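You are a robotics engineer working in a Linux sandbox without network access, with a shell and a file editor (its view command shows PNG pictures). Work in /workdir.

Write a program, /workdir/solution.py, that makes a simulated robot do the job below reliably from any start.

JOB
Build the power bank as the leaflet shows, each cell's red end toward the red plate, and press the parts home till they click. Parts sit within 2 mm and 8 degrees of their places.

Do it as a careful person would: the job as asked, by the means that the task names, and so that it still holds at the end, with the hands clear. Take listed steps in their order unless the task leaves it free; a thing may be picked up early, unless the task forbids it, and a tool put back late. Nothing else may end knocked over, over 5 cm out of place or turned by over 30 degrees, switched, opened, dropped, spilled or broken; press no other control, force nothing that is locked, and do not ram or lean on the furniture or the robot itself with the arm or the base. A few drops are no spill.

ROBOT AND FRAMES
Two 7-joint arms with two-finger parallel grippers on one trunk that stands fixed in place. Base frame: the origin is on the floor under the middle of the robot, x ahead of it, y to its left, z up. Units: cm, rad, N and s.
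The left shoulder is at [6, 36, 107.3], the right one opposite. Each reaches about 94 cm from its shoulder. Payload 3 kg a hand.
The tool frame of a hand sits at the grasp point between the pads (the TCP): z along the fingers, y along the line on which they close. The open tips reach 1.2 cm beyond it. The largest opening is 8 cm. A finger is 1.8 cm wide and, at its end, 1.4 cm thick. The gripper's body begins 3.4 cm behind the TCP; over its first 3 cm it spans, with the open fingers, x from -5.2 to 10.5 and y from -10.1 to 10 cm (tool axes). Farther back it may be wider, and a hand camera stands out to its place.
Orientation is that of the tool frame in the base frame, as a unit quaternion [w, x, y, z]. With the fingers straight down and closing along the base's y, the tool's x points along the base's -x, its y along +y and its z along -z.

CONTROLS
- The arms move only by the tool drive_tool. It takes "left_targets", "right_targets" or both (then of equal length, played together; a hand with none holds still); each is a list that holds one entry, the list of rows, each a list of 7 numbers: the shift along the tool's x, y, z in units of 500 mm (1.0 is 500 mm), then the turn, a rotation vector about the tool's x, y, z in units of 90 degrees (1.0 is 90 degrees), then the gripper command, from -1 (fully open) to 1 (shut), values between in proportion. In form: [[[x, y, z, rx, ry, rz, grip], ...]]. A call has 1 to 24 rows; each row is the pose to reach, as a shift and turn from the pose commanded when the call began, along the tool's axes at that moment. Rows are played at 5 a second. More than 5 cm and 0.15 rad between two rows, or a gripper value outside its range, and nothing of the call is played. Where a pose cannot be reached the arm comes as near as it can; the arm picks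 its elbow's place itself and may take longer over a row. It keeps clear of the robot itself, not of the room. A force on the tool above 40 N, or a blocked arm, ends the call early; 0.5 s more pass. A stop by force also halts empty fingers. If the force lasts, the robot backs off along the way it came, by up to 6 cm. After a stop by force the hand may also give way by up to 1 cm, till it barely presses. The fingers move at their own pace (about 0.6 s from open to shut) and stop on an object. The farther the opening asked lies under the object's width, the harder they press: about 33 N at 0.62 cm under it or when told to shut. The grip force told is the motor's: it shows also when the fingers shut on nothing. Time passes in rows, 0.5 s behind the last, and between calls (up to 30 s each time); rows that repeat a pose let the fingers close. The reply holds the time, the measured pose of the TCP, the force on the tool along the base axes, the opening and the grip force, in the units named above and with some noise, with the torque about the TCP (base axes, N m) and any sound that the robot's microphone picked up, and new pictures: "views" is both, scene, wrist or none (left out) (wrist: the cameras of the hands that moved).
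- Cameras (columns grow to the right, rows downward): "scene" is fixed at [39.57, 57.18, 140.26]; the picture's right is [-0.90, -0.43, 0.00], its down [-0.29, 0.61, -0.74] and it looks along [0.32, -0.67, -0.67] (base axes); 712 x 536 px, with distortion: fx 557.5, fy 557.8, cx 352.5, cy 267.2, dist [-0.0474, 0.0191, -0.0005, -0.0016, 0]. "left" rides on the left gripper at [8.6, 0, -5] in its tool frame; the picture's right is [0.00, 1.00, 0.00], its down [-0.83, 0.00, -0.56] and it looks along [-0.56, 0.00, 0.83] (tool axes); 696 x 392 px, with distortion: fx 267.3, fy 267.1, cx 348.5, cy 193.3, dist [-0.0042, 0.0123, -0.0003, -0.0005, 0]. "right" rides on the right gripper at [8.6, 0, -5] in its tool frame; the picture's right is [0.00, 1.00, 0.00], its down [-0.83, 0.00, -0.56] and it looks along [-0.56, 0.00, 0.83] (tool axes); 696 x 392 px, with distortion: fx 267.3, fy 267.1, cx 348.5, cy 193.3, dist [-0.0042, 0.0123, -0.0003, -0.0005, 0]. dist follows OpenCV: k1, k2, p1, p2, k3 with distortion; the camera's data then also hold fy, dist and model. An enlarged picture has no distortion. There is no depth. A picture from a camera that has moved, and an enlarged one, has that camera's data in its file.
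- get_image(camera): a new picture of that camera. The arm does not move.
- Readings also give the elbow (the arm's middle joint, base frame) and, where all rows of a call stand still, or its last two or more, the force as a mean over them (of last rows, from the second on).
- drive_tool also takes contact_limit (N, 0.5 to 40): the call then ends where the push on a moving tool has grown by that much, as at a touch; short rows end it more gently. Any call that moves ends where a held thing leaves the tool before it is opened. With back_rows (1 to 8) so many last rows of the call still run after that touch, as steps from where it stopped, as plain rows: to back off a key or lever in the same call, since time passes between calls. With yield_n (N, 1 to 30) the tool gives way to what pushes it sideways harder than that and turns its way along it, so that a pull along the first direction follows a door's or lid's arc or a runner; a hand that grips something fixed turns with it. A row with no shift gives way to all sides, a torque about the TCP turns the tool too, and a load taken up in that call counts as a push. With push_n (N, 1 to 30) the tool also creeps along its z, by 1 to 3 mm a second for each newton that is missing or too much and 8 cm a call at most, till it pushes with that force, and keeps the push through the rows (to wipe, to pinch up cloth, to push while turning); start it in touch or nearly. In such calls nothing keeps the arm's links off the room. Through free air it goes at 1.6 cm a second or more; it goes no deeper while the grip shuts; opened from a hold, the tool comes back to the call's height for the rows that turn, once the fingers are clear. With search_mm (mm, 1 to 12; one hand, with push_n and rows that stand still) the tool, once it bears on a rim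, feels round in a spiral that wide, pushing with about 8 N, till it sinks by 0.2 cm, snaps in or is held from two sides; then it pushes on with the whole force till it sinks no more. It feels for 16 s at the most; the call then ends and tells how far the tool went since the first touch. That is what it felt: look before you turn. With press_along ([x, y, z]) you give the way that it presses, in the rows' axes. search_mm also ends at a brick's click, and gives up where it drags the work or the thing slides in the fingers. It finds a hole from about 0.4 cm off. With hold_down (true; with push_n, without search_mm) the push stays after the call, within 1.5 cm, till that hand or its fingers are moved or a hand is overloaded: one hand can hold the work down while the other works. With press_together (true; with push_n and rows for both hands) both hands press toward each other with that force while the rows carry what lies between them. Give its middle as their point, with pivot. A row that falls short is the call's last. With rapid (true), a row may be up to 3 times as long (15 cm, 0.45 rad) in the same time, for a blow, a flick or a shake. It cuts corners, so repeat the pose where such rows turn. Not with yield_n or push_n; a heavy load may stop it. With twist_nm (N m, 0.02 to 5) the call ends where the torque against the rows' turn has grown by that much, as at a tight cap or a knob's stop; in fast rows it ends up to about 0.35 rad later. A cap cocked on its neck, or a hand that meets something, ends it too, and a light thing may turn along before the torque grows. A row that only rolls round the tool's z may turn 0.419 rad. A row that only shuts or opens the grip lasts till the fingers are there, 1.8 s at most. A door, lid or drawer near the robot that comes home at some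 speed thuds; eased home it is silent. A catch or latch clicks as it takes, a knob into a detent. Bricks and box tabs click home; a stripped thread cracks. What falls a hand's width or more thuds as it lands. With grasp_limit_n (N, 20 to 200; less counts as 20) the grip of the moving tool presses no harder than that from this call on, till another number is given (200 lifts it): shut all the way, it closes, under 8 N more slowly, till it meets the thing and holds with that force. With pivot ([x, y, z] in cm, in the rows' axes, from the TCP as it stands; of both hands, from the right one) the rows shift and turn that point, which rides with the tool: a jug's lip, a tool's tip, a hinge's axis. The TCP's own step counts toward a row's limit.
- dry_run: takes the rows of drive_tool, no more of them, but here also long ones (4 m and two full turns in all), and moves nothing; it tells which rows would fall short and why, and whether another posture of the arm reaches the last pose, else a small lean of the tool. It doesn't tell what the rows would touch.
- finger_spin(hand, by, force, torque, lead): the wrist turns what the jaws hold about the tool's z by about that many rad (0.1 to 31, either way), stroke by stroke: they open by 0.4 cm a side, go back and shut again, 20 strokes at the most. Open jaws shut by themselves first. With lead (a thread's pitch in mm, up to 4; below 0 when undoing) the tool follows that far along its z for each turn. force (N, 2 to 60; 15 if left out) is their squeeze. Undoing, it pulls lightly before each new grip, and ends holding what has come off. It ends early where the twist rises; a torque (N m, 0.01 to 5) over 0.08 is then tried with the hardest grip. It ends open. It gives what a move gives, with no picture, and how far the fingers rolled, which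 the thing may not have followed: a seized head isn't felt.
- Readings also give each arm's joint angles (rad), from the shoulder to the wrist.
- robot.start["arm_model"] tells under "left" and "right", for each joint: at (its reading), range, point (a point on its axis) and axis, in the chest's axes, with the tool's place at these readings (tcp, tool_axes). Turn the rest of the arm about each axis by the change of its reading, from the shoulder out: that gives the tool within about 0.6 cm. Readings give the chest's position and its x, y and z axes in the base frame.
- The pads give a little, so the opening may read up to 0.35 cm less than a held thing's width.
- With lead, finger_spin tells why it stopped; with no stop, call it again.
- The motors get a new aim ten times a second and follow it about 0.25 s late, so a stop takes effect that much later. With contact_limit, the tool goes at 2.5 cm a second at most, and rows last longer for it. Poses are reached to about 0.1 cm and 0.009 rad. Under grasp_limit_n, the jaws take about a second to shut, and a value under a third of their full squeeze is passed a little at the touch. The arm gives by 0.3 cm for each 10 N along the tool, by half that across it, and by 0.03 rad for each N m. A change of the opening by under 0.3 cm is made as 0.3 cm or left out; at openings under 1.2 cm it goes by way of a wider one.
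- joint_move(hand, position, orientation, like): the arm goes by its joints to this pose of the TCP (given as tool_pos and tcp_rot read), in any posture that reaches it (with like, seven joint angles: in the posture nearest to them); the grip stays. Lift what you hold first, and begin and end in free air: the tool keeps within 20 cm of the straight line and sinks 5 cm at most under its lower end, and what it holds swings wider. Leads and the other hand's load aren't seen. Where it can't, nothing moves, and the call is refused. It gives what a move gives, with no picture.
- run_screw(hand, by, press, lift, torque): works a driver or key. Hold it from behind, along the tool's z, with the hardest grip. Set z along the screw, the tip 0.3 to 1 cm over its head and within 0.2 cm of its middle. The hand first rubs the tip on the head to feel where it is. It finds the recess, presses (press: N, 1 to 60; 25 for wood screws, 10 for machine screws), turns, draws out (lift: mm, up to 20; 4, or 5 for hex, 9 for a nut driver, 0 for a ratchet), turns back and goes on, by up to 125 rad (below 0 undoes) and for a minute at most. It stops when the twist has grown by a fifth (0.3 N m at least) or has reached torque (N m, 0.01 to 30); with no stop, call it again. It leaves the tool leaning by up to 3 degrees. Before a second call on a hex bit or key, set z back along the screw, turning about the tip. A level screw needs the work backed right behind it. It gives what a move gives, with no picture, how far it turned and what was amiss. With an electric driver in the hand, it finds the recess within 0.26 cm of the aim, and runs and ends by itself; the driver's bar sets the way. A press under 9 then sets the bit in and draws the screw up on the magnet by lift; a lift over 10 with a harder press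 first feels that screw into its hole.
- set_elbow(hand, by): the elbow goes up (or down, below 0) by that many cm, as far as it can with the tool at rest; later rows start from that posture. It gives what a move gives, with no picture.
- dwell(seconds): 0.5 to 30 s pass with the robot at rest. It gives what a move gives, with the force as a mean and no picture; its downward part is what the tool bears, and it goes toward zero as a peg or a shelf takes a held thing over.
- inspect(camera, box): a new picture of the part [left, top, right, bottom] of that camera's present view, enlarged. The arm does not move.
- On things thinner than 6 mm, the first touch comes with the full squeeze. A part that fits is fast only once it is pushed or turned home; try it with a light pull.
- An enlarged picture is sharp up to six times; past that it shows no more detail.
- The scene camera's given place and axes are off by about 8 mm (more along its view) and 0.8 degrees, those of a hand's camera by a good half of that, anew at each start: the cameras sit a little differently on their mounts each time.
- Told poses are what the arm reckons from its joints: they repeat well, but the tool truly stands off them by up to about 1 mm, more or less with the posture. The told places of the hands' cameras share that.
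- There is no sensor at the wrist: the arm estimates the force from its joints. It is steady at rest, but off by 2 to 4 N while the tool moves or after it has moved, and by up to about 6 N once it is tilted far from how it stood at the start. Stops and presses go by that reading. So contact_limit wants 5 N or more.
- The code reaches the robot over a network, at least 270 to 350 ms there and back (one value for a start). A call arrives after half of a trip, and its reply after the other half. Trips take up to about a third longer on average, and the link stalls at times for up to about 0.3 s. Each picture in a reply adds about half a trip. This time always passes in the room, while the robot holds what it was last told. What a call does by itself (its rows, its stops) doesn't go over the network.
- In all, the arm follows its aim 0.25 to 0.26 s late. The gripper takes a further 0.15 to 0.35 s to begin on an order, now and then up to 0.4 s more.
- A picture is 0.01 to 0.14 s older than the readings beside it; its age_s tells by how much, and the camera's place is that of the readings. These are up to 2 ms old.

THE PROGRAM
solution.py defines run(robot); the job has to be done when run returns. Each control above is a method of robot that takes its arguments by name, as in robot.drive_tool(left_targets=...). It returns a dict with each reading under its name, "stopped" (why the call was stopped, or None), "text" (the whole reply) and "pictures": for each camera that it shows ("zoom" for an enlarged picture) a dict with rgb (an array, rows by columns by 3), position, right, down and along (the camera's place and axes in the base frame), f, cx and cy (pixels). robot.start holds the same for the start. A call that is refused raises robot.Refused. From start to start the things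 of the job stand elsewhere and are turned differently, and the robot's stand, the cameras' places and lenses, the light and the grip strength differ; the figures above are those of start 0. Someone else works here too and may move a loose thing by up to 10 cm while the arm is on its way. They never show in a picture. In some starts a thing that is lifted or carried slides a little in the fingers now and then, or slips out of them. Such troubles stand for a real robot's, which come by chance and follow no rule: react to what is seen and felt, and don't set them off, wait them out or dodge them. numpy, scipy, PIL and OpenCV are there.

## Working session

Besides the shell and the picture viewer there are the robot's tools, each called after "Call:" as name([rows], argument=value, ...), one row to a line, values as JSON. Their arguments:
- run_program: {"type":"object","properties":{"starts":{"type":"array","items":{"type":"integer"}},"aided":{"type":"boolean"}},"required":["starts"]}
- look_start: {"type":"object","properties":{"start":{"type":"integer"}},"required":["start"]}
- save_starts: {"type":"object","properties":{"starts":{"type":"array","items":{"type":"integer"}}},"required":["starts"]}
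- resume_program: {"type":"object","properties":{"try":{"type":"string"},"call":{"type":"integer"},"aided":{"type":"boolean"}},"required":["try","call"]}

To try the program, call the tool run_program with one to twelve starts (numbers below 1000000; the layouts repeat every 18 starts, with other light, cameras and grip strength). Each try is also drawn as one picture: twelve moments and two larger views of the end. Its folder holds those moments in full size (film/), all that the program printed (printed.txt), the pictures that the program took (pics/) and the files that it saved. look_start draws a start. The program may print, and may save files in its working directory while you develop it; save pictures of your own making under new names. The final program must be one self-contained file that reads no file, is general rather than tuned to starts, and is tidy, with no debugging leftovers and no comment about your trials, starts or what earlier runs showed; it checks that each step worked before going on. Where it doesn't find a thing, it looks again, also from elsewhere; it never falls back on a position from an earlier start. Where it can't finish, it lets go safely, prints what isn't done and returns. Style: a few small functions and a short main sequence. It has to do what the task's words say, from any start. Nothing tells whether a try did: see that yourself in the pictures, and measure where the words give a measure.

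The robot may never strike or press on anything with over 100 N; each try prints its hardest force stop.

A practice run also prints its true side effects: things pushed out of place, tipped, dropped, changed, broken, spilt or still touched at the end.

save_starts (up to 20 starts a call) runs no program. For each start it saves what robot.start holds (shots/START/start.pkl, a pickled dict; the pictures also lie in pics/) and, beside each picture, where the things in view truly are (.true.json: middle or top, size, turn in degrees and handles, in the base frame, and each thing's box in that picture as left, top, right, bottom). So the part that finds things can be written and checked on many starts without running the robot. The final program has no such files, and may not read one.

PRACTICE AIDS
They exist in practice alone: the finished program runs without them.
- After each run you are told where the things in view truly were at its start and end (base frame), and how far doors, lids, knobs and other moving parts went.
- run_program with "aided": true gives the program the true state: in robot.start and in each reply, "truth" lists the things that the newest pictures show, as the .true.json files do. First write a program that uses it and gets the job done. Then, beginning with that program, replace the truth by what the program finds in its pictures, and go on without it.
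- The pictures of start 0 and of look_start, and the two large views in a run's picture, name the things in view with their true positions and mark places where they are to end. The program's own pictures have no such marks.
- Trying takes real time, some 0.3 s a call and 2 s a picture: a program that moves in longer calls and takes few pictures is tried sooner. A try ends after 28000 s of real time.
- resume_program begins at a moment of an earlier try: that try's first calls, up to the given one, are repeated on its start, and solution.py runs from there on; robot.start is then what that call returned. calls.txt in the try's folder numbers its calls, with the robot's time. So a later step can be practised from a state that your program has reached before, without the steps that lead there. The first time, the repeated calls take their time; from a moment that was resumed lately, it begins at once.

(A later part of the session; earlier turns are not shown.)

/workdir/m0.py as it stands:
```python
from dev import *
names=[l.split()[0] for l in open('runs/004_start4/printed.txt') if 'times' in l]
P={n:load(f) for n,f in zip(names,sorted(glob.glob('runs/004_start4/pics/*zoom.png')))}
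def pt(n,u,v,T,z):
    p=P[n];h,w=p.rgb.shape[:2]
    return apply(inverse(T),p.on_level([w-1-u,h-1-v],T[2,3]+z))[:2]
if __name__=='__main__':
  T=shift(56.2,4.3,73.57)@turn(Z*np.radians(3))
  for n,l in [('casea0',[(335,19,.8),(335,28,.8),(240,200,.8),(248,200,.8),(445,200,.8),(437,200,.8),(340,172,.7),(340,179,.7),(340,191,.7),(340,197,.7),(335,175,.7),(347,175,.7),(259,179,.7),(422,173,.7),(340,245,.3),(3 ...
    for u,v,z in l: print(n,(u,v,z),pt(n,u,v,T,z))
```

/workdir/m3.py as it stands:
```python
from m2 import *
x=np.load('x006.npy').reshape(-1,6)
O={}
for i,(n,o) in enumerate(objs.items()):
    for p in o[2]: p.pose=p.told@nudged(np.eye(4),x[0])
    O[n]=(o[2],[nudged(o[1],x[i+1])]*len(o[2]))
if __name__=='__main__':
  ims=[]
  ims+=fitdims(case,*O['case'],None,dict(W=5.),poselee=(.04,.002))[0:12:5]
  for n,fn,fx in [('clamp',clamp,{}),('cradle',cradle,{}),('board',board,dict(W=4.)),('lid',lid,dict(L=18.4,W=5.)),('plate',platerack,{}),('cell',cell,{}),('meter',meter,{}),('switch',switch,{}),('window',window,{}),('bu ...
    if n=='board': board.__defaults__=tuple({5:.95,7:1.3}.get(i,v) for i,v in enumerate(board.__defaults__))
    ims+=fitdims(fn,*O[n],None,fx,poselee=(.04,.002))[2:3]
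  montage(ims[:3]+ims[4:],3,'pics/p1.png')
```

```bash
cd /workdir && ls && cat src/a_geometry.py
```

```text
corr004.npy
cstat.py
dev.py
devlib.py
m0.py
m1.py
m2.py
m3.py
m4.py
models_dev.py
mont.py
pics
runs
shots
solution.py
src
start0
truthall.py
truthall.txt
x006.npy
"""Builds the power bank of the leaflet with two arms and their hand cameras. Lengths in cm, angles in rad."""
import itertools
from dataclasses import dataclass, field

import cv2
import numpy as np
from scipy import ndimage
from scipy.spatial.transform import Rotation

PI = np.pi
X, Y, Z = np.eye(3)


# ---------------------------------------------------------------- poses (4 x 4 matrices)

def shift(x=0.0, y=0.0, z=0.0):
    pose = np.eye(4)
    pose[:3, 3] = x, y, z
    return pose


def turn(rotvec):
    pose = np.eye(4)
    pose[:3, :3] = cv2.Rodrigues(np.asarray(rotvec, float))[0]
    return pose


def inverse(pose):
    return np.linalg.inv(pose)


def apply(pose, points):
    return np.asarray(points, float) @ pose[:3, :3].T + pose[:3, 3]


def rotvec(pose):
    return Rotation.from_matrix(pose[:3, :3]).as_rotvec()


def nudged(pose, change):
    """The pose shifted by change[:3] and turned about its own origin by change[3:], both in the outer frame."""
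    result = turn(change[3:6]) @ pose
    result[:3, 3] = pose[:3, 3] + change[:3]
    return result


def heading(vector):
    return np.arctan2(vector[1], vector[0])


def unit(vectors):
    return vectors / (np.linalg.norm(vectors, axis=-1, keepdims=True) + 1e-12)


# ---------------------------------------------------------------- shapes

@dataclass
class Shape:
    """Edge samples to match in pictures, and the convex solids that can hide them.

    An edge row holds: point on the axis of its rounding, tangent, the two face normals, radius, number of its solid.
    A solid is a list of planes (normal, offset). A negative radius marks the inner corner of a recess.
    """
    edges: np.ndarray
    solids: list

    def __add__(self, other):
        edges = other.edges.copy()
        edges[edges[:, 13] >= 0, 13] += len(self.solids)
        return Shape(np.vstack([self.edges, edges]), self.solids + other.solids)

    def moved(self, pose):
        edges = self.edges.copy()
        edges[:, :12] = (edges[:, :12].reshape(-1, 3) @ pose[:3, :3].T).reshape(-1, 12)
        edges[:, :3] += pose[:3, 3]
        return Shape(edges, [planes @ inverse(pose) for planes in self.solids])

    def unmarked(self):
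        return Shape(self.edges[:0], self.solids)

    def see_through(self):
        return Shape(np.c_[self.edges[:, :13], -np.ones(len(self.edges))], [])

    def cloud(self):
        """Points on the surface, for telling how near a gripper comes."""
        centre, first, second, radius = self.edges[:, :3], self.edges[:, 6:9], self.edges[:, 9:12], self.edges[:, 12:13]
        wide = radius[:, 0] > 0.2
        return np.vstack([centre + radius * unit(first + second), (centre + radius * first)[wide], (centre + radius * second)[wide]])

    def hides(self, points, eye, owner=-1):
        hidden = np.zeros(len(points), bool)
        for number, planes in enumerate(self.solids):
            here = points @ planes[:, :3].T + planes[:, 3] + 0.004
            rate = (eye - points) @ planes[:, :3].T + 1e-12
            enter = np.where(rate < 0, -here / rate, 0).max(1, initial=0)
            leave = np.where(rate > 0, -here / rate, 1).min(1, initial=1)
            hidden |= (enter < leave) & (owner != number)
        return hidden

    def seen_from(self, eye):
        """Points and tangents of the visible edges, and which of them lie on an outline."""
        centre, tangent, first, second = (self.edges[:, k:k + 3] for k in (0, 3, 6, 9))
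        radius = self.edges[:, 12]
        sight = unit(eye - centre)
        a, b = (first * sight).sum(1), (second * sight).sum(1)
        outline = (a * b < 0) & (radius >= 0)
        crease = (a > 0) & (b > 0) & (radius < 0.09)
        outward = unit(np.where(outline[:, None], abs(b)[:, None] * first + abs(a)[:, None] * second, first + second))
        points = centre + abs(radius)[:, None] * outward
        keep = np.flatnonzero(outline | crease)
        keep = keep[~self.hides(points[keep], eye, self.edges[keep, 13])]
        return points[keep], tangent[keep], outline[keep]


def join(shapes):
    return sum(shapes, Shape(np.zeros((0, 14)), []))


def edge_rows(centre, tangent, first, second, radius, solid):
    columns = np.broadcast_arrays(centre, tangent, first, second)
    return np.hstack(list(columns) + [np.tile([radius, solid], (len(centre), 1))])


def spread(length, step=0.12):
    """Evenly spaced offsets from the middle of a length."""
    count = int(round(length / step))
    return (np.arange(count) + 0.5 - count / 2) * length / max(count, 1)


def contour(length, width, corner):
    """Points and outward normals round a rectangle with rounded corners."""
    inner = np.array([length / 2 - corner, width / 2 - corner, 0])
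    points, normals = [], []
    for side, along in ((X, Y), (Y, -X), (-X, -Y), (-Y, X)):
        for offset in spread(2 * abs(inner @ along)):
            points.append(inner * side + corner * side + offset * along)
            normals.append(side)
        for offset in spread(corner * PI / 2 if corner > 0.09 else 0):
            normals.append(np.cos(PI / 4 + offset / corner) * side + np.sin(PI / 4 + offset / corner) * along)
            points.append(inner * (side + along) + corner * normals[-1])
    return np.array(points), np.array(normals)


def block(length, width, low, high, x=0.0, y=0.0, corner=0.0, bevel=0.02, foot=0.0):
    """An upright prism with rounded corners and rims; foot is a larger rounding of its lower rim."""
    corner = max(corner, bevel)
    points, normals = contour(length, width, corner)
    rows = [edge_rows(points - radius * (normals + cap) + level * Z, np.cross(Z, normals), normals, cap, radius, 0)
            for level, cap, radius in ((high, Z, bevel), (low, -Z, max(foot, bevel)))]
    inner = np.array([length / 2 - corner, width / 2 - corner, 0])
    heights = (low + high) / 2 + spread(high - low - 2 * bevel)
    rows += [edge_rows(inner * (a + b) + heights[:, None] * Z, Z, a, b, corner, 0) for a in (X, -X) for b in (Y, -Y)]
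    sides = [np.cos(a) * X + np.sin(a) * Y for a in np.linspace(0, 2 * PI, 16 if corner > 0.2 else 4, endpoint=False)]
    planes = [[*side, -abs(side) @ inner - corner] for side in sides] + [[*Z, -high], [*-Z, low]]
    return Shape(np.vstack(rows), [np.array(planes)]).moved(shift(x, y))


def mark(length, width, level, x=0.0, y=0.0, corner=0.0):
    """An outline on a level face."""
    points, normals = contour(length, width, corner)
    return Shape(edge_rows(points + [x, y, level], np.cross(Z, normals), Z, Z, 0, -1), [])


def recess(length, width, low, high, x=0.0, y=0.0, corner=0.0):
    """The rim of a hollow and the foot of its walls."""
    points, normals = contour(length, width, corner)
    foot = Shape(edge_rows(points + [x, y, low], np.cross(Z, normals), -normals, Z, -1e-6, -1), [])
    return mark(length, width, high, x, y, corner) + foot
```

```bash
cd /workdir && cat src/c_picture.py && cat dev.py && cat devlib.py
```

```text
# ---------------------------------------------------------------- pictures and edge matching

class Picture:
    """A hand camera's picture, with the camera's pose as told by the robot."""

    def __init__(self, data, correction=np.eye(4)):
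        self.rgb = np.asarray(data["rgb"], np.float32)
        self.focal = np.array([data["f"], data.get("fy", data["f"])])
        self.centre = np.array([data["cx"], data["cy"]])
        if "dist" in data:
            matrix = np.array([[self.focal[0], 0, self.centre[0]], [0, self.focal[1], self.centre[1]], [0, 0, 1]])
            self.rgb = cv2.undistort(self.rgb, matrix, np.asarray(data["dist"], float))
        self.told = shift(*data["position"])
        self.told[:3, :3] = Rotation.from_matrix(np.array([data["right"], data["down"], data["along"]]).T).as_matrix()
        self.pose = self.told @ correction
        self.smooth = cv2.GaussianBlur(20 * np.sqrt(self.rgb + 15), (0, 0), 0.9)
        self.grain = 0.15 + np.median(np.linalg.norm(np.gradient(self.smooth[::3], axis=1), axis=2))

    def pixels(self, points):
        """Pixels of points given in the camera's frame."""
        return points[..., :2] / np.maximum(points[..., 2:], 0.1) * self.focal + self.centre

    def project(self, points):
        return self.pixels(apply(inverse(self.pose), points))

    def on_level(self, pixels, level):
        """Where the rays through these pixels meet a level plane."""
        flat = (np.asarray(pixels, float) - self.centre) / self.focal
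        rays = np.concatenate([flat, np.ones_like(flat[..., :1])], -1) @ self.pose[:3, :3].T
        return self.pose[:3, 3] + rays * (level - self.pose[2, 3]) / np.minimum(rays[..., 2:], -1e-3)

    def inside(self, pixels, margin=3):
        return ((pixels > margin) & (pixels < np.array(self.rgb.shape[1::-1]) - 1 - margin)).all(-1)

    def sample(self, image, pixels):
        grid = pixels.reshape(len(pixels), -1, 2).astype(np.float32)
        values = cv2.remap(image, grid, None, cv2.INTER_LINEAR, borderMode=cv2.BORDER_REPLICATE)
        return values.reshape(pixels.shape[:-1] + image.shape[2:])


class Edges:
    """The visible edge points of a shape in a picture, with the picture's contrast across each of them."""

    def __init__(self, picture, shape, in_camera, reach, cover=None, most=900):
        eye = inverse(in_camera)[:3, 3]
        points, tangents, outline = shape.seen_from(eye)
        keep = np.flatnonzero(picture.inside(picture.pixels(apply(in_camera, points))))
        keep = keep[::1 + len(keep) // most]
        if cover is not None:
            keep = keep[~cover.hides(apply(in_camera, points[keep]), np.zeros(3))]
        self.picture, self.points, self.outline, self.reach = picture, points[keep], outline[keep], int(reach)
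        self.pixels = picture.pixels(apply(in_camera, self.points))
        along = unit(picture.pixels(apply(in_camera, self.points + 0.01 * tangents[keep])) - self.pixels)
        self.normals = along[:, ::-1] * [1, -1]
        self.contrast = np.zeros((0, 2 * self.reach + 3))
        if len(keep):
            line = self.pixels[:, None] + np.arange(-self.reach - 2, self.reach + 3)[:, None] * self.normals[:, None]
            strips = [picture.sample(picture.smooth, line + side * along[:, None]) for side in (-3, -1.5, 0, 1.5, 3)]
            profile = np.mean(strips, 0)
            across = np.linalg.norm(profile[:, 2:] - profile[:, :-2], axis=2) / 2
            lengthwise = np.linalg.norm(strips[-1] - strips[0], axis=2)[:, 1:-1] / 6
            self.contrast = np.sqrt(np.maximum(across ** 2 - 2 * lengthwise ** 2, 0)) / picture.grain

    def offsets(self, in_camera):
        """How many pixels each point moves across its edge if the shape has that pose."""
        return ((self.picture.pixels(apply(in_camera, self.points)) - self.pixels) * self.normals).sum(1)

    def nearest(self):
        """For each point the offset of the likeliest edge in the picture, and a weight."""
        before, middle, after = self.contrast[:, :-2], self.contrast[:, 1:-1], self.contrast[:, 2:]
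        steps = np.arange(-self.reach, self.reach + 1)
        peaks = (middle >= before) & (middle > after) & (middle > 1.8)
        merit = peaks * np.sqrt(middle) * np.exp(-(steps / self.reach) ** 2)
        best = np.arange(len(merit)), merit.argmax(1)
        bend = np.minimum(before[best] - 2 * middle[best] + after[best], -1e-6)
        weight = peaks[best] * np.minimum(middle[best] / 6, 1) * np.where(self.outline, 1, 0.6)
        return steps[best[1]] + np.clip((before[best] - after[best]) / (2 * bend), -0.5, 0.5), weight


def jacobian(function, at):
    here = function(at)
    return here, np.array([(function(at + step) - here) / 1e-4 for step in 1e-4 * np.eye(len(at))]).T


def align(views, poses_of, leeway, reaches=(6, 4, 3, 2), start=None):
    """Finds the numbers for which poses_of(numbers) lays the shapes of the views on the edges of their pictures.

    A view is (picture, shape, cover); poses_of gives each shape's pose in its camera; leeway is each number's prior.
    """
    leeway = np.asarray(leeway, float)
    numbers = np.zeros(len(leeway)) if start is None else np.array(start, float)
    for reach in reaches:
        edges = [Edges(picture, shape, pose, reach, cover) for (picture, shape, cover), pose in zip(views, poses_of(numbers))]
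        wanted, weight = np.hstack([each.nearest() for each in edges])
        _, slopes = jacobian(lambda at: np.hstack([e.offsets(pose) for e, pose in zip(edges, poses_of(at))]), numbers)
        step = np.zeros(len(numbers))
        for scale in np.geomspace(reach / 2, max(0.7, reach / 6), 6):
            trust = weight / (1 + ((slopes @ step - wanted) / scale) ** 2) ** 2 / 9
            step = np.linalg.solve(slopes.T * trust @ slopes + np.diag(leeway ** -2),
                                   slopes.T @ (trust * wanted) - numbers / leeway ** 2)
        numbers = numbers + step
    return numbers

import json,glob,os
for f in sorted(glob.glob('/workdir/src/[a-c]_*.py')): exec(open(f).read())
np.set_printoptions(precision=3,suppress=True,linewidth=170)
def load(path,corr=np.eye(4)):
    d=json.load(open(path[:-4]+'.json')); d['rgb']=cv2.imread(path)[:,:,::-1]
    p=Picture(d,corr); p.path=path; return p
def draw(pic,items,scale=1,gain=1.0):
    im=np.clip(255*(pic.rgb/255)**(1/gain),0,255).astype(np.uint8)[:,:,::-1].copy()
    im=cv2.resize(im,None,fx=scale,fy=scale,interpolation=cv2.INTER_CUBIC)
    for shape,T,*cover in items:
        e=Edges(pic,shape,T,2,cover[0] if cover else None,most=3000)
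        if not len(e.points): continue
        o,w=e.nearest()
        for u,oo,ww in zip(e.pixels,o,w):
            c=(0,255,0) if ww>0 and abs(oo)<1 else ((0,255,255) if ww>0 else (255,0,255))
            q=np.round((u+.5)*scale-.5).astype(int); cv2.rectangle(im,tuple(q.tolist()),tuple((q+(scale>1)).tolist()),c,-1)
    return im
def montage(ims,cols,path):
    h=max(i.shape[0] for i in ims);w=max(i.shape[1] for i in ims)
    M=np.zeros((h*((len(ims)+cols-1)//cols),w*cols,3),np.uint8)
    for k,i in enumerate(ims): M[k//cols*h:k//cols*h+i.shape[0],k%cols*w:k%cols*w+i.shape[1]]=i
    cv2.imwrite(path,M)
import numpy as np, cv2, pickle, json
from scipy.spatial.transform import Rotation as Rot, Slerp

def q2R(q): return Rot.from_quat([q[1],q[2],q[3],q[0]]).as_matrix()
def R2q(R):
    q=Rot.from_matrix(R).as_quat(); return [q[3],q[0],q[1],q[2]]
def Rz(a): return Rot.from_rotvec([0,0,a]).as_matrix()
def Ry(a): return Rot.from_rotvec([0,a,0]).as_matrix()
def Rx(a): return Rot.from_rotvec([a,0,0]).as_matrix()
DOWN=np.diag([-1.,1,-1])
class Arm:
    def __init__(s,robot,h):
        s.r=robot;s.h=h;s.last=robot.start
        s.p=np.array(s.last[h+'_tool_pos']);s.R=q2R(s.last[h+'_tcp_rot']);s.g=1-s.last[h+'_finger_gap']/4
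        s.g=max(-1,s.g)
    def pos(s): return np.array(s.last[s.h+'_tool_pos'])
    def rot(s): return q2R(s.last[s.h+'_tcp_rot'])
    def go(s,p=None,R=None,gap=None,step=4.5,astep=0.14,hold=0,**kw):
        p=s.p if p is None else np.array(p,float); R=s.R if R is None else R
        if gap is not None: s.g=float(np.clip(1-gap/4,-1,1))
        rv=Rot.from_matrix(s.R.T@R).as_rotvec()
        n=max(1,int(np.ceil(max(np.linalg.norm(p-s.p)/step,np.linalg.norm(rv)/astep))))
        way=[(s.p+(p-s.p)*k/n,s.R@Rot.from_rotvec(rv*k/n).as_matrix()) for k in range(1,n+1)]
        way+=[way[-1]]*hold
        while way:
            w,way=way[:24],way[24:]
            rows=[[*(s.R.T@(a-s.p)/50),*(Rot.from_matrix(s.R.T@b).as_rotvec()/(np.pi/2)),s.g] for a,b in w]
            rows=[[float(x) for x in r] for r in rows]
            s.last=s.r.drive_tool(**{s.h+'_targets':[rows]},**kw)
            s.p,s.R=w[-1]
            if np.linalg.norm(s.pos()-s.p)>0.6 and not s.last['stopped']: print('SHORT',s.p,s.pos(),s.last['text'][:300],'...',s.last['text'][-300:]); s.p=s.pos(); s.R=s.rot()
            if s.last['stopped']:
                print('stopped',s.last['stopped']); s.p=s.pos(); s.R=s.rot(); break
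        return s.last
def proj(pic,P):
    d=np.asarray(P,float)-pic['position']
    z=d@pic['along']
    return np.stack([pic['cx']+pic['f']*(d@pic['right'])/z,pic['cy']+pic.get('fy',pic['f'])*(d@pic['down'])/z],-1)
def look_pose(target,dist,yaw,tilt):
    "tool pose so that camera looks at target; tilt = angle of view from the vertical"
    R=Rz(yaw)@Ry(np.arcsin(.5625)-tilt)@DOWN
    al=R@np.array([-.5625,0,.8268])
    c=np.array(target)-al*dist
    return c-R@np.array([8.6,0,-5]),R

def zb(robot,box,name,cam='right'):
    z=robot.inspect(camera=cam,box=[int(b) for b in box])
    pic=z['pictures']['zoom']; pic['reply']={k:v for k,v in z.items() if k!='pictures'}; pic['cam']=cam
    pickle.dump(pic,open(name+'.pkl','wb'))
    cv2.imwrite(name+'.png',pic['rgb'][:,:,::-1])
    return pic
def campic(robot,A):
    pic=dict(robot.start['pictures'][A.h]); R=A.rot()
    pic.update(position=A.pos()+R@[8.6,0,-5.1],right=R@[0,1,0],down=R@[-.8268,0,-.5625],along=R@[-.5625,0,.8268]); return pic
def zoom(robot,A,P,half,name):
    pic=campic(robot,A)
    u=proj(pic,P); d=(np.array(P)-pic['position'])@pic['along']; h=max(33,half*pic['f']/d)
    box=[max(0,u[0]-h*1.77),max(0,u[1]-h),min(696,u[0]+h*1.77),min(392,u[1]+h)]
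    return zb(robot,box,name,A.h)
def err(A): return np.round((A.pos()-A.p)*10,2), np.round(Rot.from_matrix(A.rot()@A.R.T).as_rotvec()*1000,1), A.last[A.h+'_contact_force']
```

```bash
cd /workdir && cat m4.py && cat solution.py && head -60 truthall.txt
```

```text
from m3 import *
import m0
def case2(wall=.2,floor=.35,deep=.2,cor=.4,mid=-1.8,pitch=6.85,slot=.3,post=.2,postw=.3,posth=.75,posty=2.1,cx=.7,cy=1.1,cl=.6,cw=.14,rl=4.06,rx=3.425,bx=7.2,bl=3.26,bw=4.06,H=.8,L=18.4,W=5.,foot=.12,b=.01):
    s=[block(L,W,0,H,corner=cor,bevel=b,foot=foot)]
    s[0].solids=[block(L,W,0,deep).solids[0]]
    s+=[recess(L-2*wall,W-2*wall,floor,H,corner=cor-wall)]
    s+=[block(L-.6,wall-.03,.2,H-.01,y=k*(W-wall)/2).unmarked()+block(wall-.03,W-.6,.2,H-.01,x=k*(L-wall)/2).unmarked() for k in(-1,1)]
    for k in(-1,1):
        r=recess(rl,W-2*wall,deep,floor,x=mid+k*rx); r.edges=r.edges[abs(r.edges[:,4])>.9]; s.append(r)
        for j in(-1,1): s+=[mark(cl,cw,floor,mid+k*cx,j*cy),mark(cw,cl,floor,mid+k*cx,j*cy)]
    s.append(recess(bl,bw,deep,floor,x=bx))
    s+=[recess(slot,4.32,deep,floor,mid+i*pitch) for i in(-1,0,1)]
    s+=[block(post,postw,floor,posth,mid+i*pitch+k*(slot+post)/2,j*posty,bevel=0) for i in(-1,0,1) for k in(-1,1) for j in(-1,0,1)]
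    return join(s)
def cradle2(L=4.,W=4.46,H=1.07,fl=.15,wall=.18,rib=.3,b=.04,foot=.13):
    return join([block(L,W,0,fl,foot=foot)]+[block(L,wall,fl,H,y=k*(W-wall)/2,bevel=b) for k in(-1,1)]+[block(L,rib,fl,H,bevel=b)])
def board2(L=3.2,W=4.,t=.46,fl=1.8,fh=.61,H=1.08,foot=.12):
    return join([block(L,W,0,t,corner=.11,bevel=.03,foot=foot),block(fl,W,t,fh,(fl-L)/2,corner=.11,bevel=0),recess(1.36,2.26,t,fh,-.7,.6),recess(1.06,1.06,t,fh,-.7,-1.3)]+[block(1.3,1.3,t,H,.95,k,bevel=.04) for k in(-1,1)])
def meter2(L=1.3,W=2.2,H=1.6,b=.04,c=.07,dl=1.2,dw=2.1,foot=.12):
    return (block(L,W,0,H,bevel=b,corner=c,foot=foot)+mark(dl,dw,H)).moved(shift(z=-.8))
def lid2(H=1.82,c=.4,wx=6.5,wy=.7,wl=1.66,ww=2.56,dp=.1,hl=1.15,hw=2.,bx=6.5,by=-1.5,bd=1.26,hd=.6,foot=.02,b=.02):
    return join([block(18.4,5,0,H,corner=c,foot=foot,bevel=b).see_through(),recess(wl,ww,H-dp,H,wx,wy),mark(hl,hw,H-dp,wx,wy),recess(bd,bd,H-dp,H,bx,by,bd/2),mark(hd,hd,H-dp,bx,by,hd/2)])
def cell2(D=1.84,a=3.22,e=3.22,red=.73,nub=.7,nl=.06,b=.1,disc=1.3):
    return join([block(D,D,-a,e-red,corner=D/2,bevel=0,foot=b),block(D,D,-e,red-e,corner=D/2,bevel=0,foot=b).moved(turn(X*PI)),block(nub,nub,e,e+nl,corner=nub/2),mark(disc,disc,a,corner=disc/2).moved(turn(X*PI))]).moved(turn(Y*PI/2))
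P=m0.P
S=dict(case=(case2,['casea0','casea1','casea2','caseb0','caseb1','caseb2']),cradle=(cradle2,['cradle0','cradle1','cradle2']),board=(board2,['board0','board1','board2']),meter=(meter2,['meter0','meter1','meter2']),lid=(lid2,['lid0','lid1','lid2']))
A={n:O[n][0]+[P[k] for k in ks] for n,(f,ks) in S.items()}
views=[(p,s,None) for n in S for s in [S[n][0]()] for p in A[n]]
def poses(x): return [inverse(p.told@nudged(np.eye(4),x[:6]))@nudged(O[n][1][0],x[6+6*i:12+6*i]) for i,n in enumerate(S) for p in A[n]]
y=align(views,poses,[.5]*3+[.01]*3+[.1,.1,.1,.003,.003,.02]*len(S),(14,10,8,6,6,6),np.r_[x[0],np.zeros(6*len(S))]).reshape(-1,6);print(y)
C=nudged(np.eye(4),y[0])
for p,_,_ in views: p.pose=p.told@C
ims=[]
for i,n in enumerate(S):
    fx=dict(case=dict(L=18.4,W=5.,H=.8),cradle=dict(L=4.,H=1.07),board=dict(W=4.,foot=.12),meter=dict(W=2.2)).get(n,{})
    T=nudged(O[n][1][0],y[i+1]); print(T[:3,3])
    r=fitdims(S[n][0],A[n],[T]*len(A[n]),None,fx,poselee=(.04,.002))
    if n in('lid','meter'): ims+=r[2:3]
for p in O['cell'][0]: p.pose=p.told@C
ims+=fitdims(cell2,*O['cell'],None,dict(a=3.22),poselee=(.04,.002))[1:2]
q=[P['plates1'],P['plates2']]
for p in q:p.pose=p.told@C
ims+=fitdims(cell2,q,[at(51.95,23.4,z+1.32,-73)]*2,['nub','nl','red','b'],poselee=(.04,.002),reaches=(20,14,10,6,4,3,2,2))[:1]
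def fingers(gap,w=1.76,pad=.96,t=1.44,z0=-.52,c=.4,dy=0.):
    h=1.2-z0
    one=join([block(w,h+1,gap/2+dy,gap/2+pad,y=1.2-(h+1)/2,corner=c,bevel=0),block(w,h+1,gap/2+pad,gap/2+t,y=1.2-(h+1)/2,corner=c,bevel=0)])
    one.edges=one.edges[one.edges[:,1]>z0]
    back=block(w,.5,gap/2+dy,gap/2+pad,y=z0+.25,bevel=0); back.edges=back.edges[back.edges[:,1]<z0+.01]
    one.solids=[np.vstack([s,[0,-1,0,z0]]) for s in one.solids]
    one=(one+back).moved(turn(X*PI/2))
    return one+one.moved(turn(Z*PI))
from devlib import q2R
T=shift(49.94,-.12,82.03);T[:3,:3]=q2R([0.002,-0.001,1.0,-0.002])
for g in (8,4.5,2):
    p=L(f'fing{g}');p.pose=p.told@C
    def fg(w=1.76,pad=.96,t=1.44,z0=-.52,c=.4,dy=0.): return fingers(g,w,pad,t,z0,c,dy)
    r=fitdims(fg,[p],[T],None,dict(dy=0.),poselee=(.001,.001),common=(.2,.003),lee=.05,reaches=(14,10,6,4,3,2,2))
    if g<8: ims+=r
print(inverse(T)@p.told)
montage(ims,3,'pics/p1.png')
import numpy as np, cv2, pickle, json
from scipy.spatial.transform import Rotation as Rot, Slerp

def q2R(q): return Rot.from_quat([q[1],q[2],q[3],q[0]]).as_matrix()
def R2q(R):
    q=Rot.from_matrix(R).as_quat(); return [q[3],q[0],q[1],q[2]]
def Rz(a): return Rot.from_rotvec([0,0,a]).as_matrix()
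def Ry(a): return Rot.from_rotvec([0,a,0]).as_matrix()
def Rx(a): return Rot.from_rotvec([a,0,0]).as_matrix()
DOWN=np.diag([-1.,1,-1])
class Arm:
    def __init__(s,robot,h):
        s.r=robot;s.h=h;s.last=robot.start
        s.p=np.array(s.last[h+'_tool_pos']);s.R=q2R(s.last[h+'_tcp_rot']);s.g=1-s.last[h+'_finger_gap']/4
        s.g=max(-1,s.g)
    def pos(s): return np.array(s.last[s.h+'_tool_pos'])
    def rot(s): return q2R(s.last[s.h+'_tcp_rot'])
    def go(s,p=None,R=None,gap=None,step=4.5,astep=0.14,hold=0,**kw):
        p=s.p if p is None else np.array(p,float); R=s.R if R is None else R
        if gap is not None: s.g=float(np.clip(1-gap/4,-1,1))
        rv=Rot.from_matrix(s.R.T@R).as_rotvec()
        n=max(1,int(np.ceil(max(np.linalg.norm(p-s.p)/step,np.linalg.norm(rv)/astep))))
        way=[(s.p+(p-s.p)*k/n,s.R@Rot.from_rotvec(rv*k/n).as_matrix()) for k in range(1,n+1)]
        way+=[way[-1]]*hold
        while way:
            w,way=way[:24],way[24:]
            rows=[[*(s.R.T@(a-s.p)/50),*(Rot.from_matrix(s.R.T@b).as_rotvec()/(np.pi/2)),s.g] for a,b in w]
            rows=[[float(x) for x in r] for r in rows]
            s.last=s.r.drive_tool(**{s.h+'_targets':[rows]},**kw)
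            s.p,s.R=w[-1]
            if np.linalg.norm(s.pos()-s.p)>0.6 and not s.last['stopped']: print('SHORT',s.p,s.pos(),s.last['text'][:300],'...',s.last['text'][-300:]); s.p=s.pos(); s.R=s.rot()
            if s.last['stopped']:
                print('stopped',s.last['stopped']); s.p=s.pos(); s.R=s.rot(); break
        return s.last
def proj(pic,P):
    d=np.asarray(P,float)-pic['position']
    z=d@pic['along']
    return np.stack([pic['cx']+pic['f']*(d@pic['right'])/z,pic['cy']+pic.get('fy',pic['f'])*(d@pic['down'])/z],-1)
def look_pose(target,dist,yaw,tilt):
    "tool pose so that camera looks at target; tilt = angle of view from the vertical"
    R=Rz(yaw)@Ry(np.arcsin(.5625)-tilt)@DOWN
    al=R@np.array([-.5625,0,.8268])
    c=np.array(target)-al*dist
    return c-R@np.array([8.6,0,-5]),R

def zb(robot,box,name,cam='right'):
    z=robot.inspect(camera=cam,box=[int(b) for b in box])
    pic=z['pictures']['zoom']; pic['reply']={k:v for k,v in z.items() if k!='pictures'}; pic['cam']=cam
    pickle.dump(pic,open(name+'.pkl','wb'))
    cv2.imwrite(name+'.png',pic['rgb'][:,:,::-1])
    return pic
def campic(robot,A):
    pic=dict(robot.start['pictures'][A.h]); R=A.rot()
    pic.update(position=A.pos()+R@[8.6,0,-5.1],right=R@[0,1,0],down=R@[-.8268,0,-.5625],along=R@[-.5625,0,.8268]); return pic
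def zoom(robot,A,P,half,name):
    pic=campic(robot,A)
    u=proj(pic,P); d=(np.array(P)-pic['position'])@pic['along']; h=max(33,half*pic['f']/d)
    box=[max(0,u[0]-h*1.77),max(0,u[1]-h),min(696,u[0]+h*1.77),min(392,u[1]+h)]
    return zb(robot,box,name,A.h)
def err(A): return np.round((A.pos()-A.p)*10,2), np.round(Rot.from_matrix(A.rot()@A.R.T).as_rotvec()*1000,1), A.last[A.h+'_contact_force']
def run(robot):
    A=Arm(robot,'right');B=Arm(robot,'left')
    B.go([35,65,115])
    c=np.array([56.2,4.3,74]); ax=np.array([np.cos(.052),np.sin(.052),0])
    for n,P,half in [('caseA',c+7*ax,3),('caseB',c-1.8*ax,3),('caseC',c-7.3*ax,3),('plate',[57.7,18.1,74.9],2.6),('cell',[36.5,12.6,74.9],3.6),('cradle',[52.7,-7.2,74.1],3.2),('clamp',[39.9,-5.1,74.1],2.5),('meter',[64.6,-7.1,74.2],2),('switch',[43.4,3.7,74.1],2),('board',[48.4,-21.3,75.2],2.7),('window',[61.9,-19.6,74.8],2),('button',[62.6,-26.4,74.8],2),('lid',[37.6,-25.9,75.4],3.3)]:
        for k,(yaw,tilt) in enumerate([(0.1,0.2),(0,0.9),(1.5,0.8),(-1.2,0.8)]):
            p,R=look_pose(P,15,yaw,tilt)
            A.go(p,R,hold=6)
            zoom(robot,A,P,half,f'{n}{k}')
    A.go(A.p+[0,0,5]); A.go([50,0,82],Rz(0)@DOWN,hold=6)
    for g in (8,4.5,2,0):
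        r=A.go(gap=g,hold=8); print(g,r['right_finger_gap'],r['right_tool_pos'],r['right_tcp_rot'])
        w=(g/2+2.2)*31
        zb(robot,[340-w,275,340+w,385],f'fing{g}')
    A.go([47,-1,77],hold=2)
    r=A.go([47,-1,73.5],step=.15,contact_limit=6); print(r['text'])
    r=robot.dwell(seconds=1); print(r['right_tool_pos'],r['right_mean force'])
    zb(robot,[240,275,440,385],'touch')
    A.go(A.p+[0,0,5],hold=3); print(err(A))
== start 0 [52.52, 13.15, 105.48] [51.3, -36.87, 105.24] [ 39.57  57.18 140.26] 16
   cell clamp [79.5, -3.6, 74.7] [1.4, 4.5, 1.1] -156.0 0 [74.1, 75.2] 
   cell clamp [85.8, -5.2, 74.7] [1.4, 4.5, 1.1] 86.0 0 [74.1, 75.2] 
   cell cradle [60.3, -14.8, 74.6] [4.0, 4.5, 1.1] -79.0 0 [74.1, 75.2] 
   cell cradle [80.3, -15.5, 74.6] [4.0, 4.5, 1.1] 29.0 0 [74.1, 75.2] 
   charge meter [84.3, -33.6, 75.0] [1.3, 2.2, 1.6] -8.0 91 [74.1, 75.9] 
   control board [68.5, -27.6, 75.8] [3.2, 4.0, 1.1] -98.0 0 [75.2, 76.3] 
   lithium cell [53.8, 2.7, 75.0] [6.5, 1.8, 1.8] 166.0 0 [74.1, 75.9] 
   lithium cell [60.9, 25.6, 75.0] [6.5, 1.8, 1.8] -127.0 0 [74.1, 75.9] 
   lithium cell [62.3, -2.2, 75.0] [6.5, 1.8, 1.8] 29.0 0 [74.1, 75.9] 
   lithium cell [88.9, 11.7, 75.0] [6.5, 1.8, 1.8] 21.0 0 [74.1, 75.9] 
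   minus plate [78.4, 5.3, 75.5] [0.2, 4.3, 1.9] -96.0 0 [74.5, 76.4] 
   minus plate [79.4, 13.7, 75.5] [0.2, 4.3, 1.9] -96.0 0 [74.5, 76.4] 
   plus plate [78.9, 9.5, 75.5] [0.2, 4.3, 1.9] -96.0 0 [74.5, 76.4] 
   power bank case [68.9, -12.4, 74.5] [18.4, 5.0, 0.8] -95.0 0 [74.1, 74.9] 
   power bank lid [50.5, -21.1, 75.0] [18.4, 5.0, 1.8] -108.0 0 [74.1, 75.9] 
   switch block [82.4, -37.2, 75.0] [1.0, 1.0, 1.6] -114.0 90 [74.5, 75.5] 
== start 1 [57.84, 24.21, 102.16] [65.34, -22.5, 97.99] [ 46.65  90.   175.6 ] 16
   cell clamp [79.4, -10.9, 73.9]  14.0 0 [73.3, 74.4] 
   cell clamp [84.9, 8.6, 73.9]  179.0 0 [73.3, 74.4] 
   cell cradle [53.5, -0.7, 73.9]  177.0 0 [73.3, 74.4] 
   cell cradle [60.8, -0.3, 73.9]  -16.0 0 [73.3, 74.4] 
   charge meter [51.2, 6.5, 74.0]  -176.0 90 [73.3, 74.6] 
   control board [61.9, -19.0, 75.0]  -93.0 0 [74.4, 75.5] 
   lithium cell [56.3, 29.4, 74.2]  18.0 0 [73.3, 75.1] 
   lithium cell [65.3, 28.8, 74.2]  -99.0 0 [73.3, 75.1] 
   lithium cell [77.1, 0.7, 74.2]  -78.0 0 [73.3, 75.1] 
   lithium cell [80.7, 32.5, 74.2]  -105.0 0 [73.3, 75.1] 
   minus plate [78.3, 12.0, 74.7]  -96.0 0 [73.7, 75.6] 
   minus plate [79.2, 20.3, 74.7]  -96.0 0 [73.7, 75.6] 
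   plus plate [78.8, 16.2, 74.7]  -96.0 0 [73.7, 75.6] 
   power bank case [69.6, -3.8, 73.7]  -92.0 0 [73.3, 74.1] 
   power bank lid [49.4, -17.8, 74.2]  89.0 0 [73.3, 75.1] 
   switch block [62.0, -6.2, 73.8]  85.0 90 [73.3, 74.3] 
== start 2 [50.36, 19.32, 104.94] [47.0, -22.5, 107.32] [ 50.01 -56.96 145.8 ] 16
   cell clamp [70.4, -0.5, 73.7]  -147.0 0 [73.1, 74.3] 
   cell clamp [77.2, 7.6, 73.7]  21.0 0 [73.1, 74.3] 
   cell cradle [51.5, 1.8, 73.7]  6.0 0 [73.1, 74.2] 
   cell cradle [77.4, -3.0, 73.7]  -75.0 0 [73.1, 74.2] 
   charge meter [67.5, -6.1, 73.8]  13.0 90 [73.1, 74.4] 
   control board [60.1, -18.9, 74.8]  -83.0 0 [74.2, 75.3] 
   lithium cell [47.9, 9.0, 74.3]  63.0 5 [73.1, 75.4] 
   lithium cell [49.3, 33.1, 74.0]  72.0 0 [73.1, 74.9] 
   lithium cell [60.7, 24.6, 74.4]  -25.0 0 [73.5, 75.3] 
   lithium cell [61.2, 31.9, 74.0]  -41.0 0 [73.1, 74.9] 
   minus plate [68.5, 24.0, 74.5]  -84.0 0 [73.5, 75.4] 
   minus plate [69.3, 15.7, 74.5]  -84.0 0 [73.5, 75.4] 
   plus plate [68.9, 19.8, 74.5]  -84.0 0 [73.5, 75.4] 
   power bank case [59.7, -0.3, 73.5]  103.0 0 [73.1, 73.9] 
   power bank lid [49.4, -13.9, 74.0]  -75.0 0 [73.1, 75.0] 
   switch block [79.0, -23.6, 73.6]  -165.0 90 [73.1, 74.1] 
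== start 3 [46.79, 23.93, 107.55] [53.71, -10.61, 104.31] [ 24.09 -50.27 139.24] 16
   cell clamp [57.3, 35.8, 75.5]  -6.0 0 [74.9, 76.0] 
   cell clamp [64.6, -4.1, 75.5]  -74.0 0 [74.9, 76.0] 
   cell cradle [45.4, 5.7, 75.4]  45.0 0 [74.9, 76.0] 
   cell cradle [77.8, 27.2, 75.4]  158.0 0 [74.9, 76.0] 
   charge meter [63.7, -17.3, 76.0]  8.0 90 [75.3, 76.6] 
   control board [48.1, -15.1, 76.6]  -95.0 0 [76.0, 77.1] 
   lithium cell [42.6, 29.8, 76.2]  100.0 0 [75.3, 77.1] 
   lithium cell [48.1, 14.6, 76.0]  75.0 4 [74.9, 77.2] 
```

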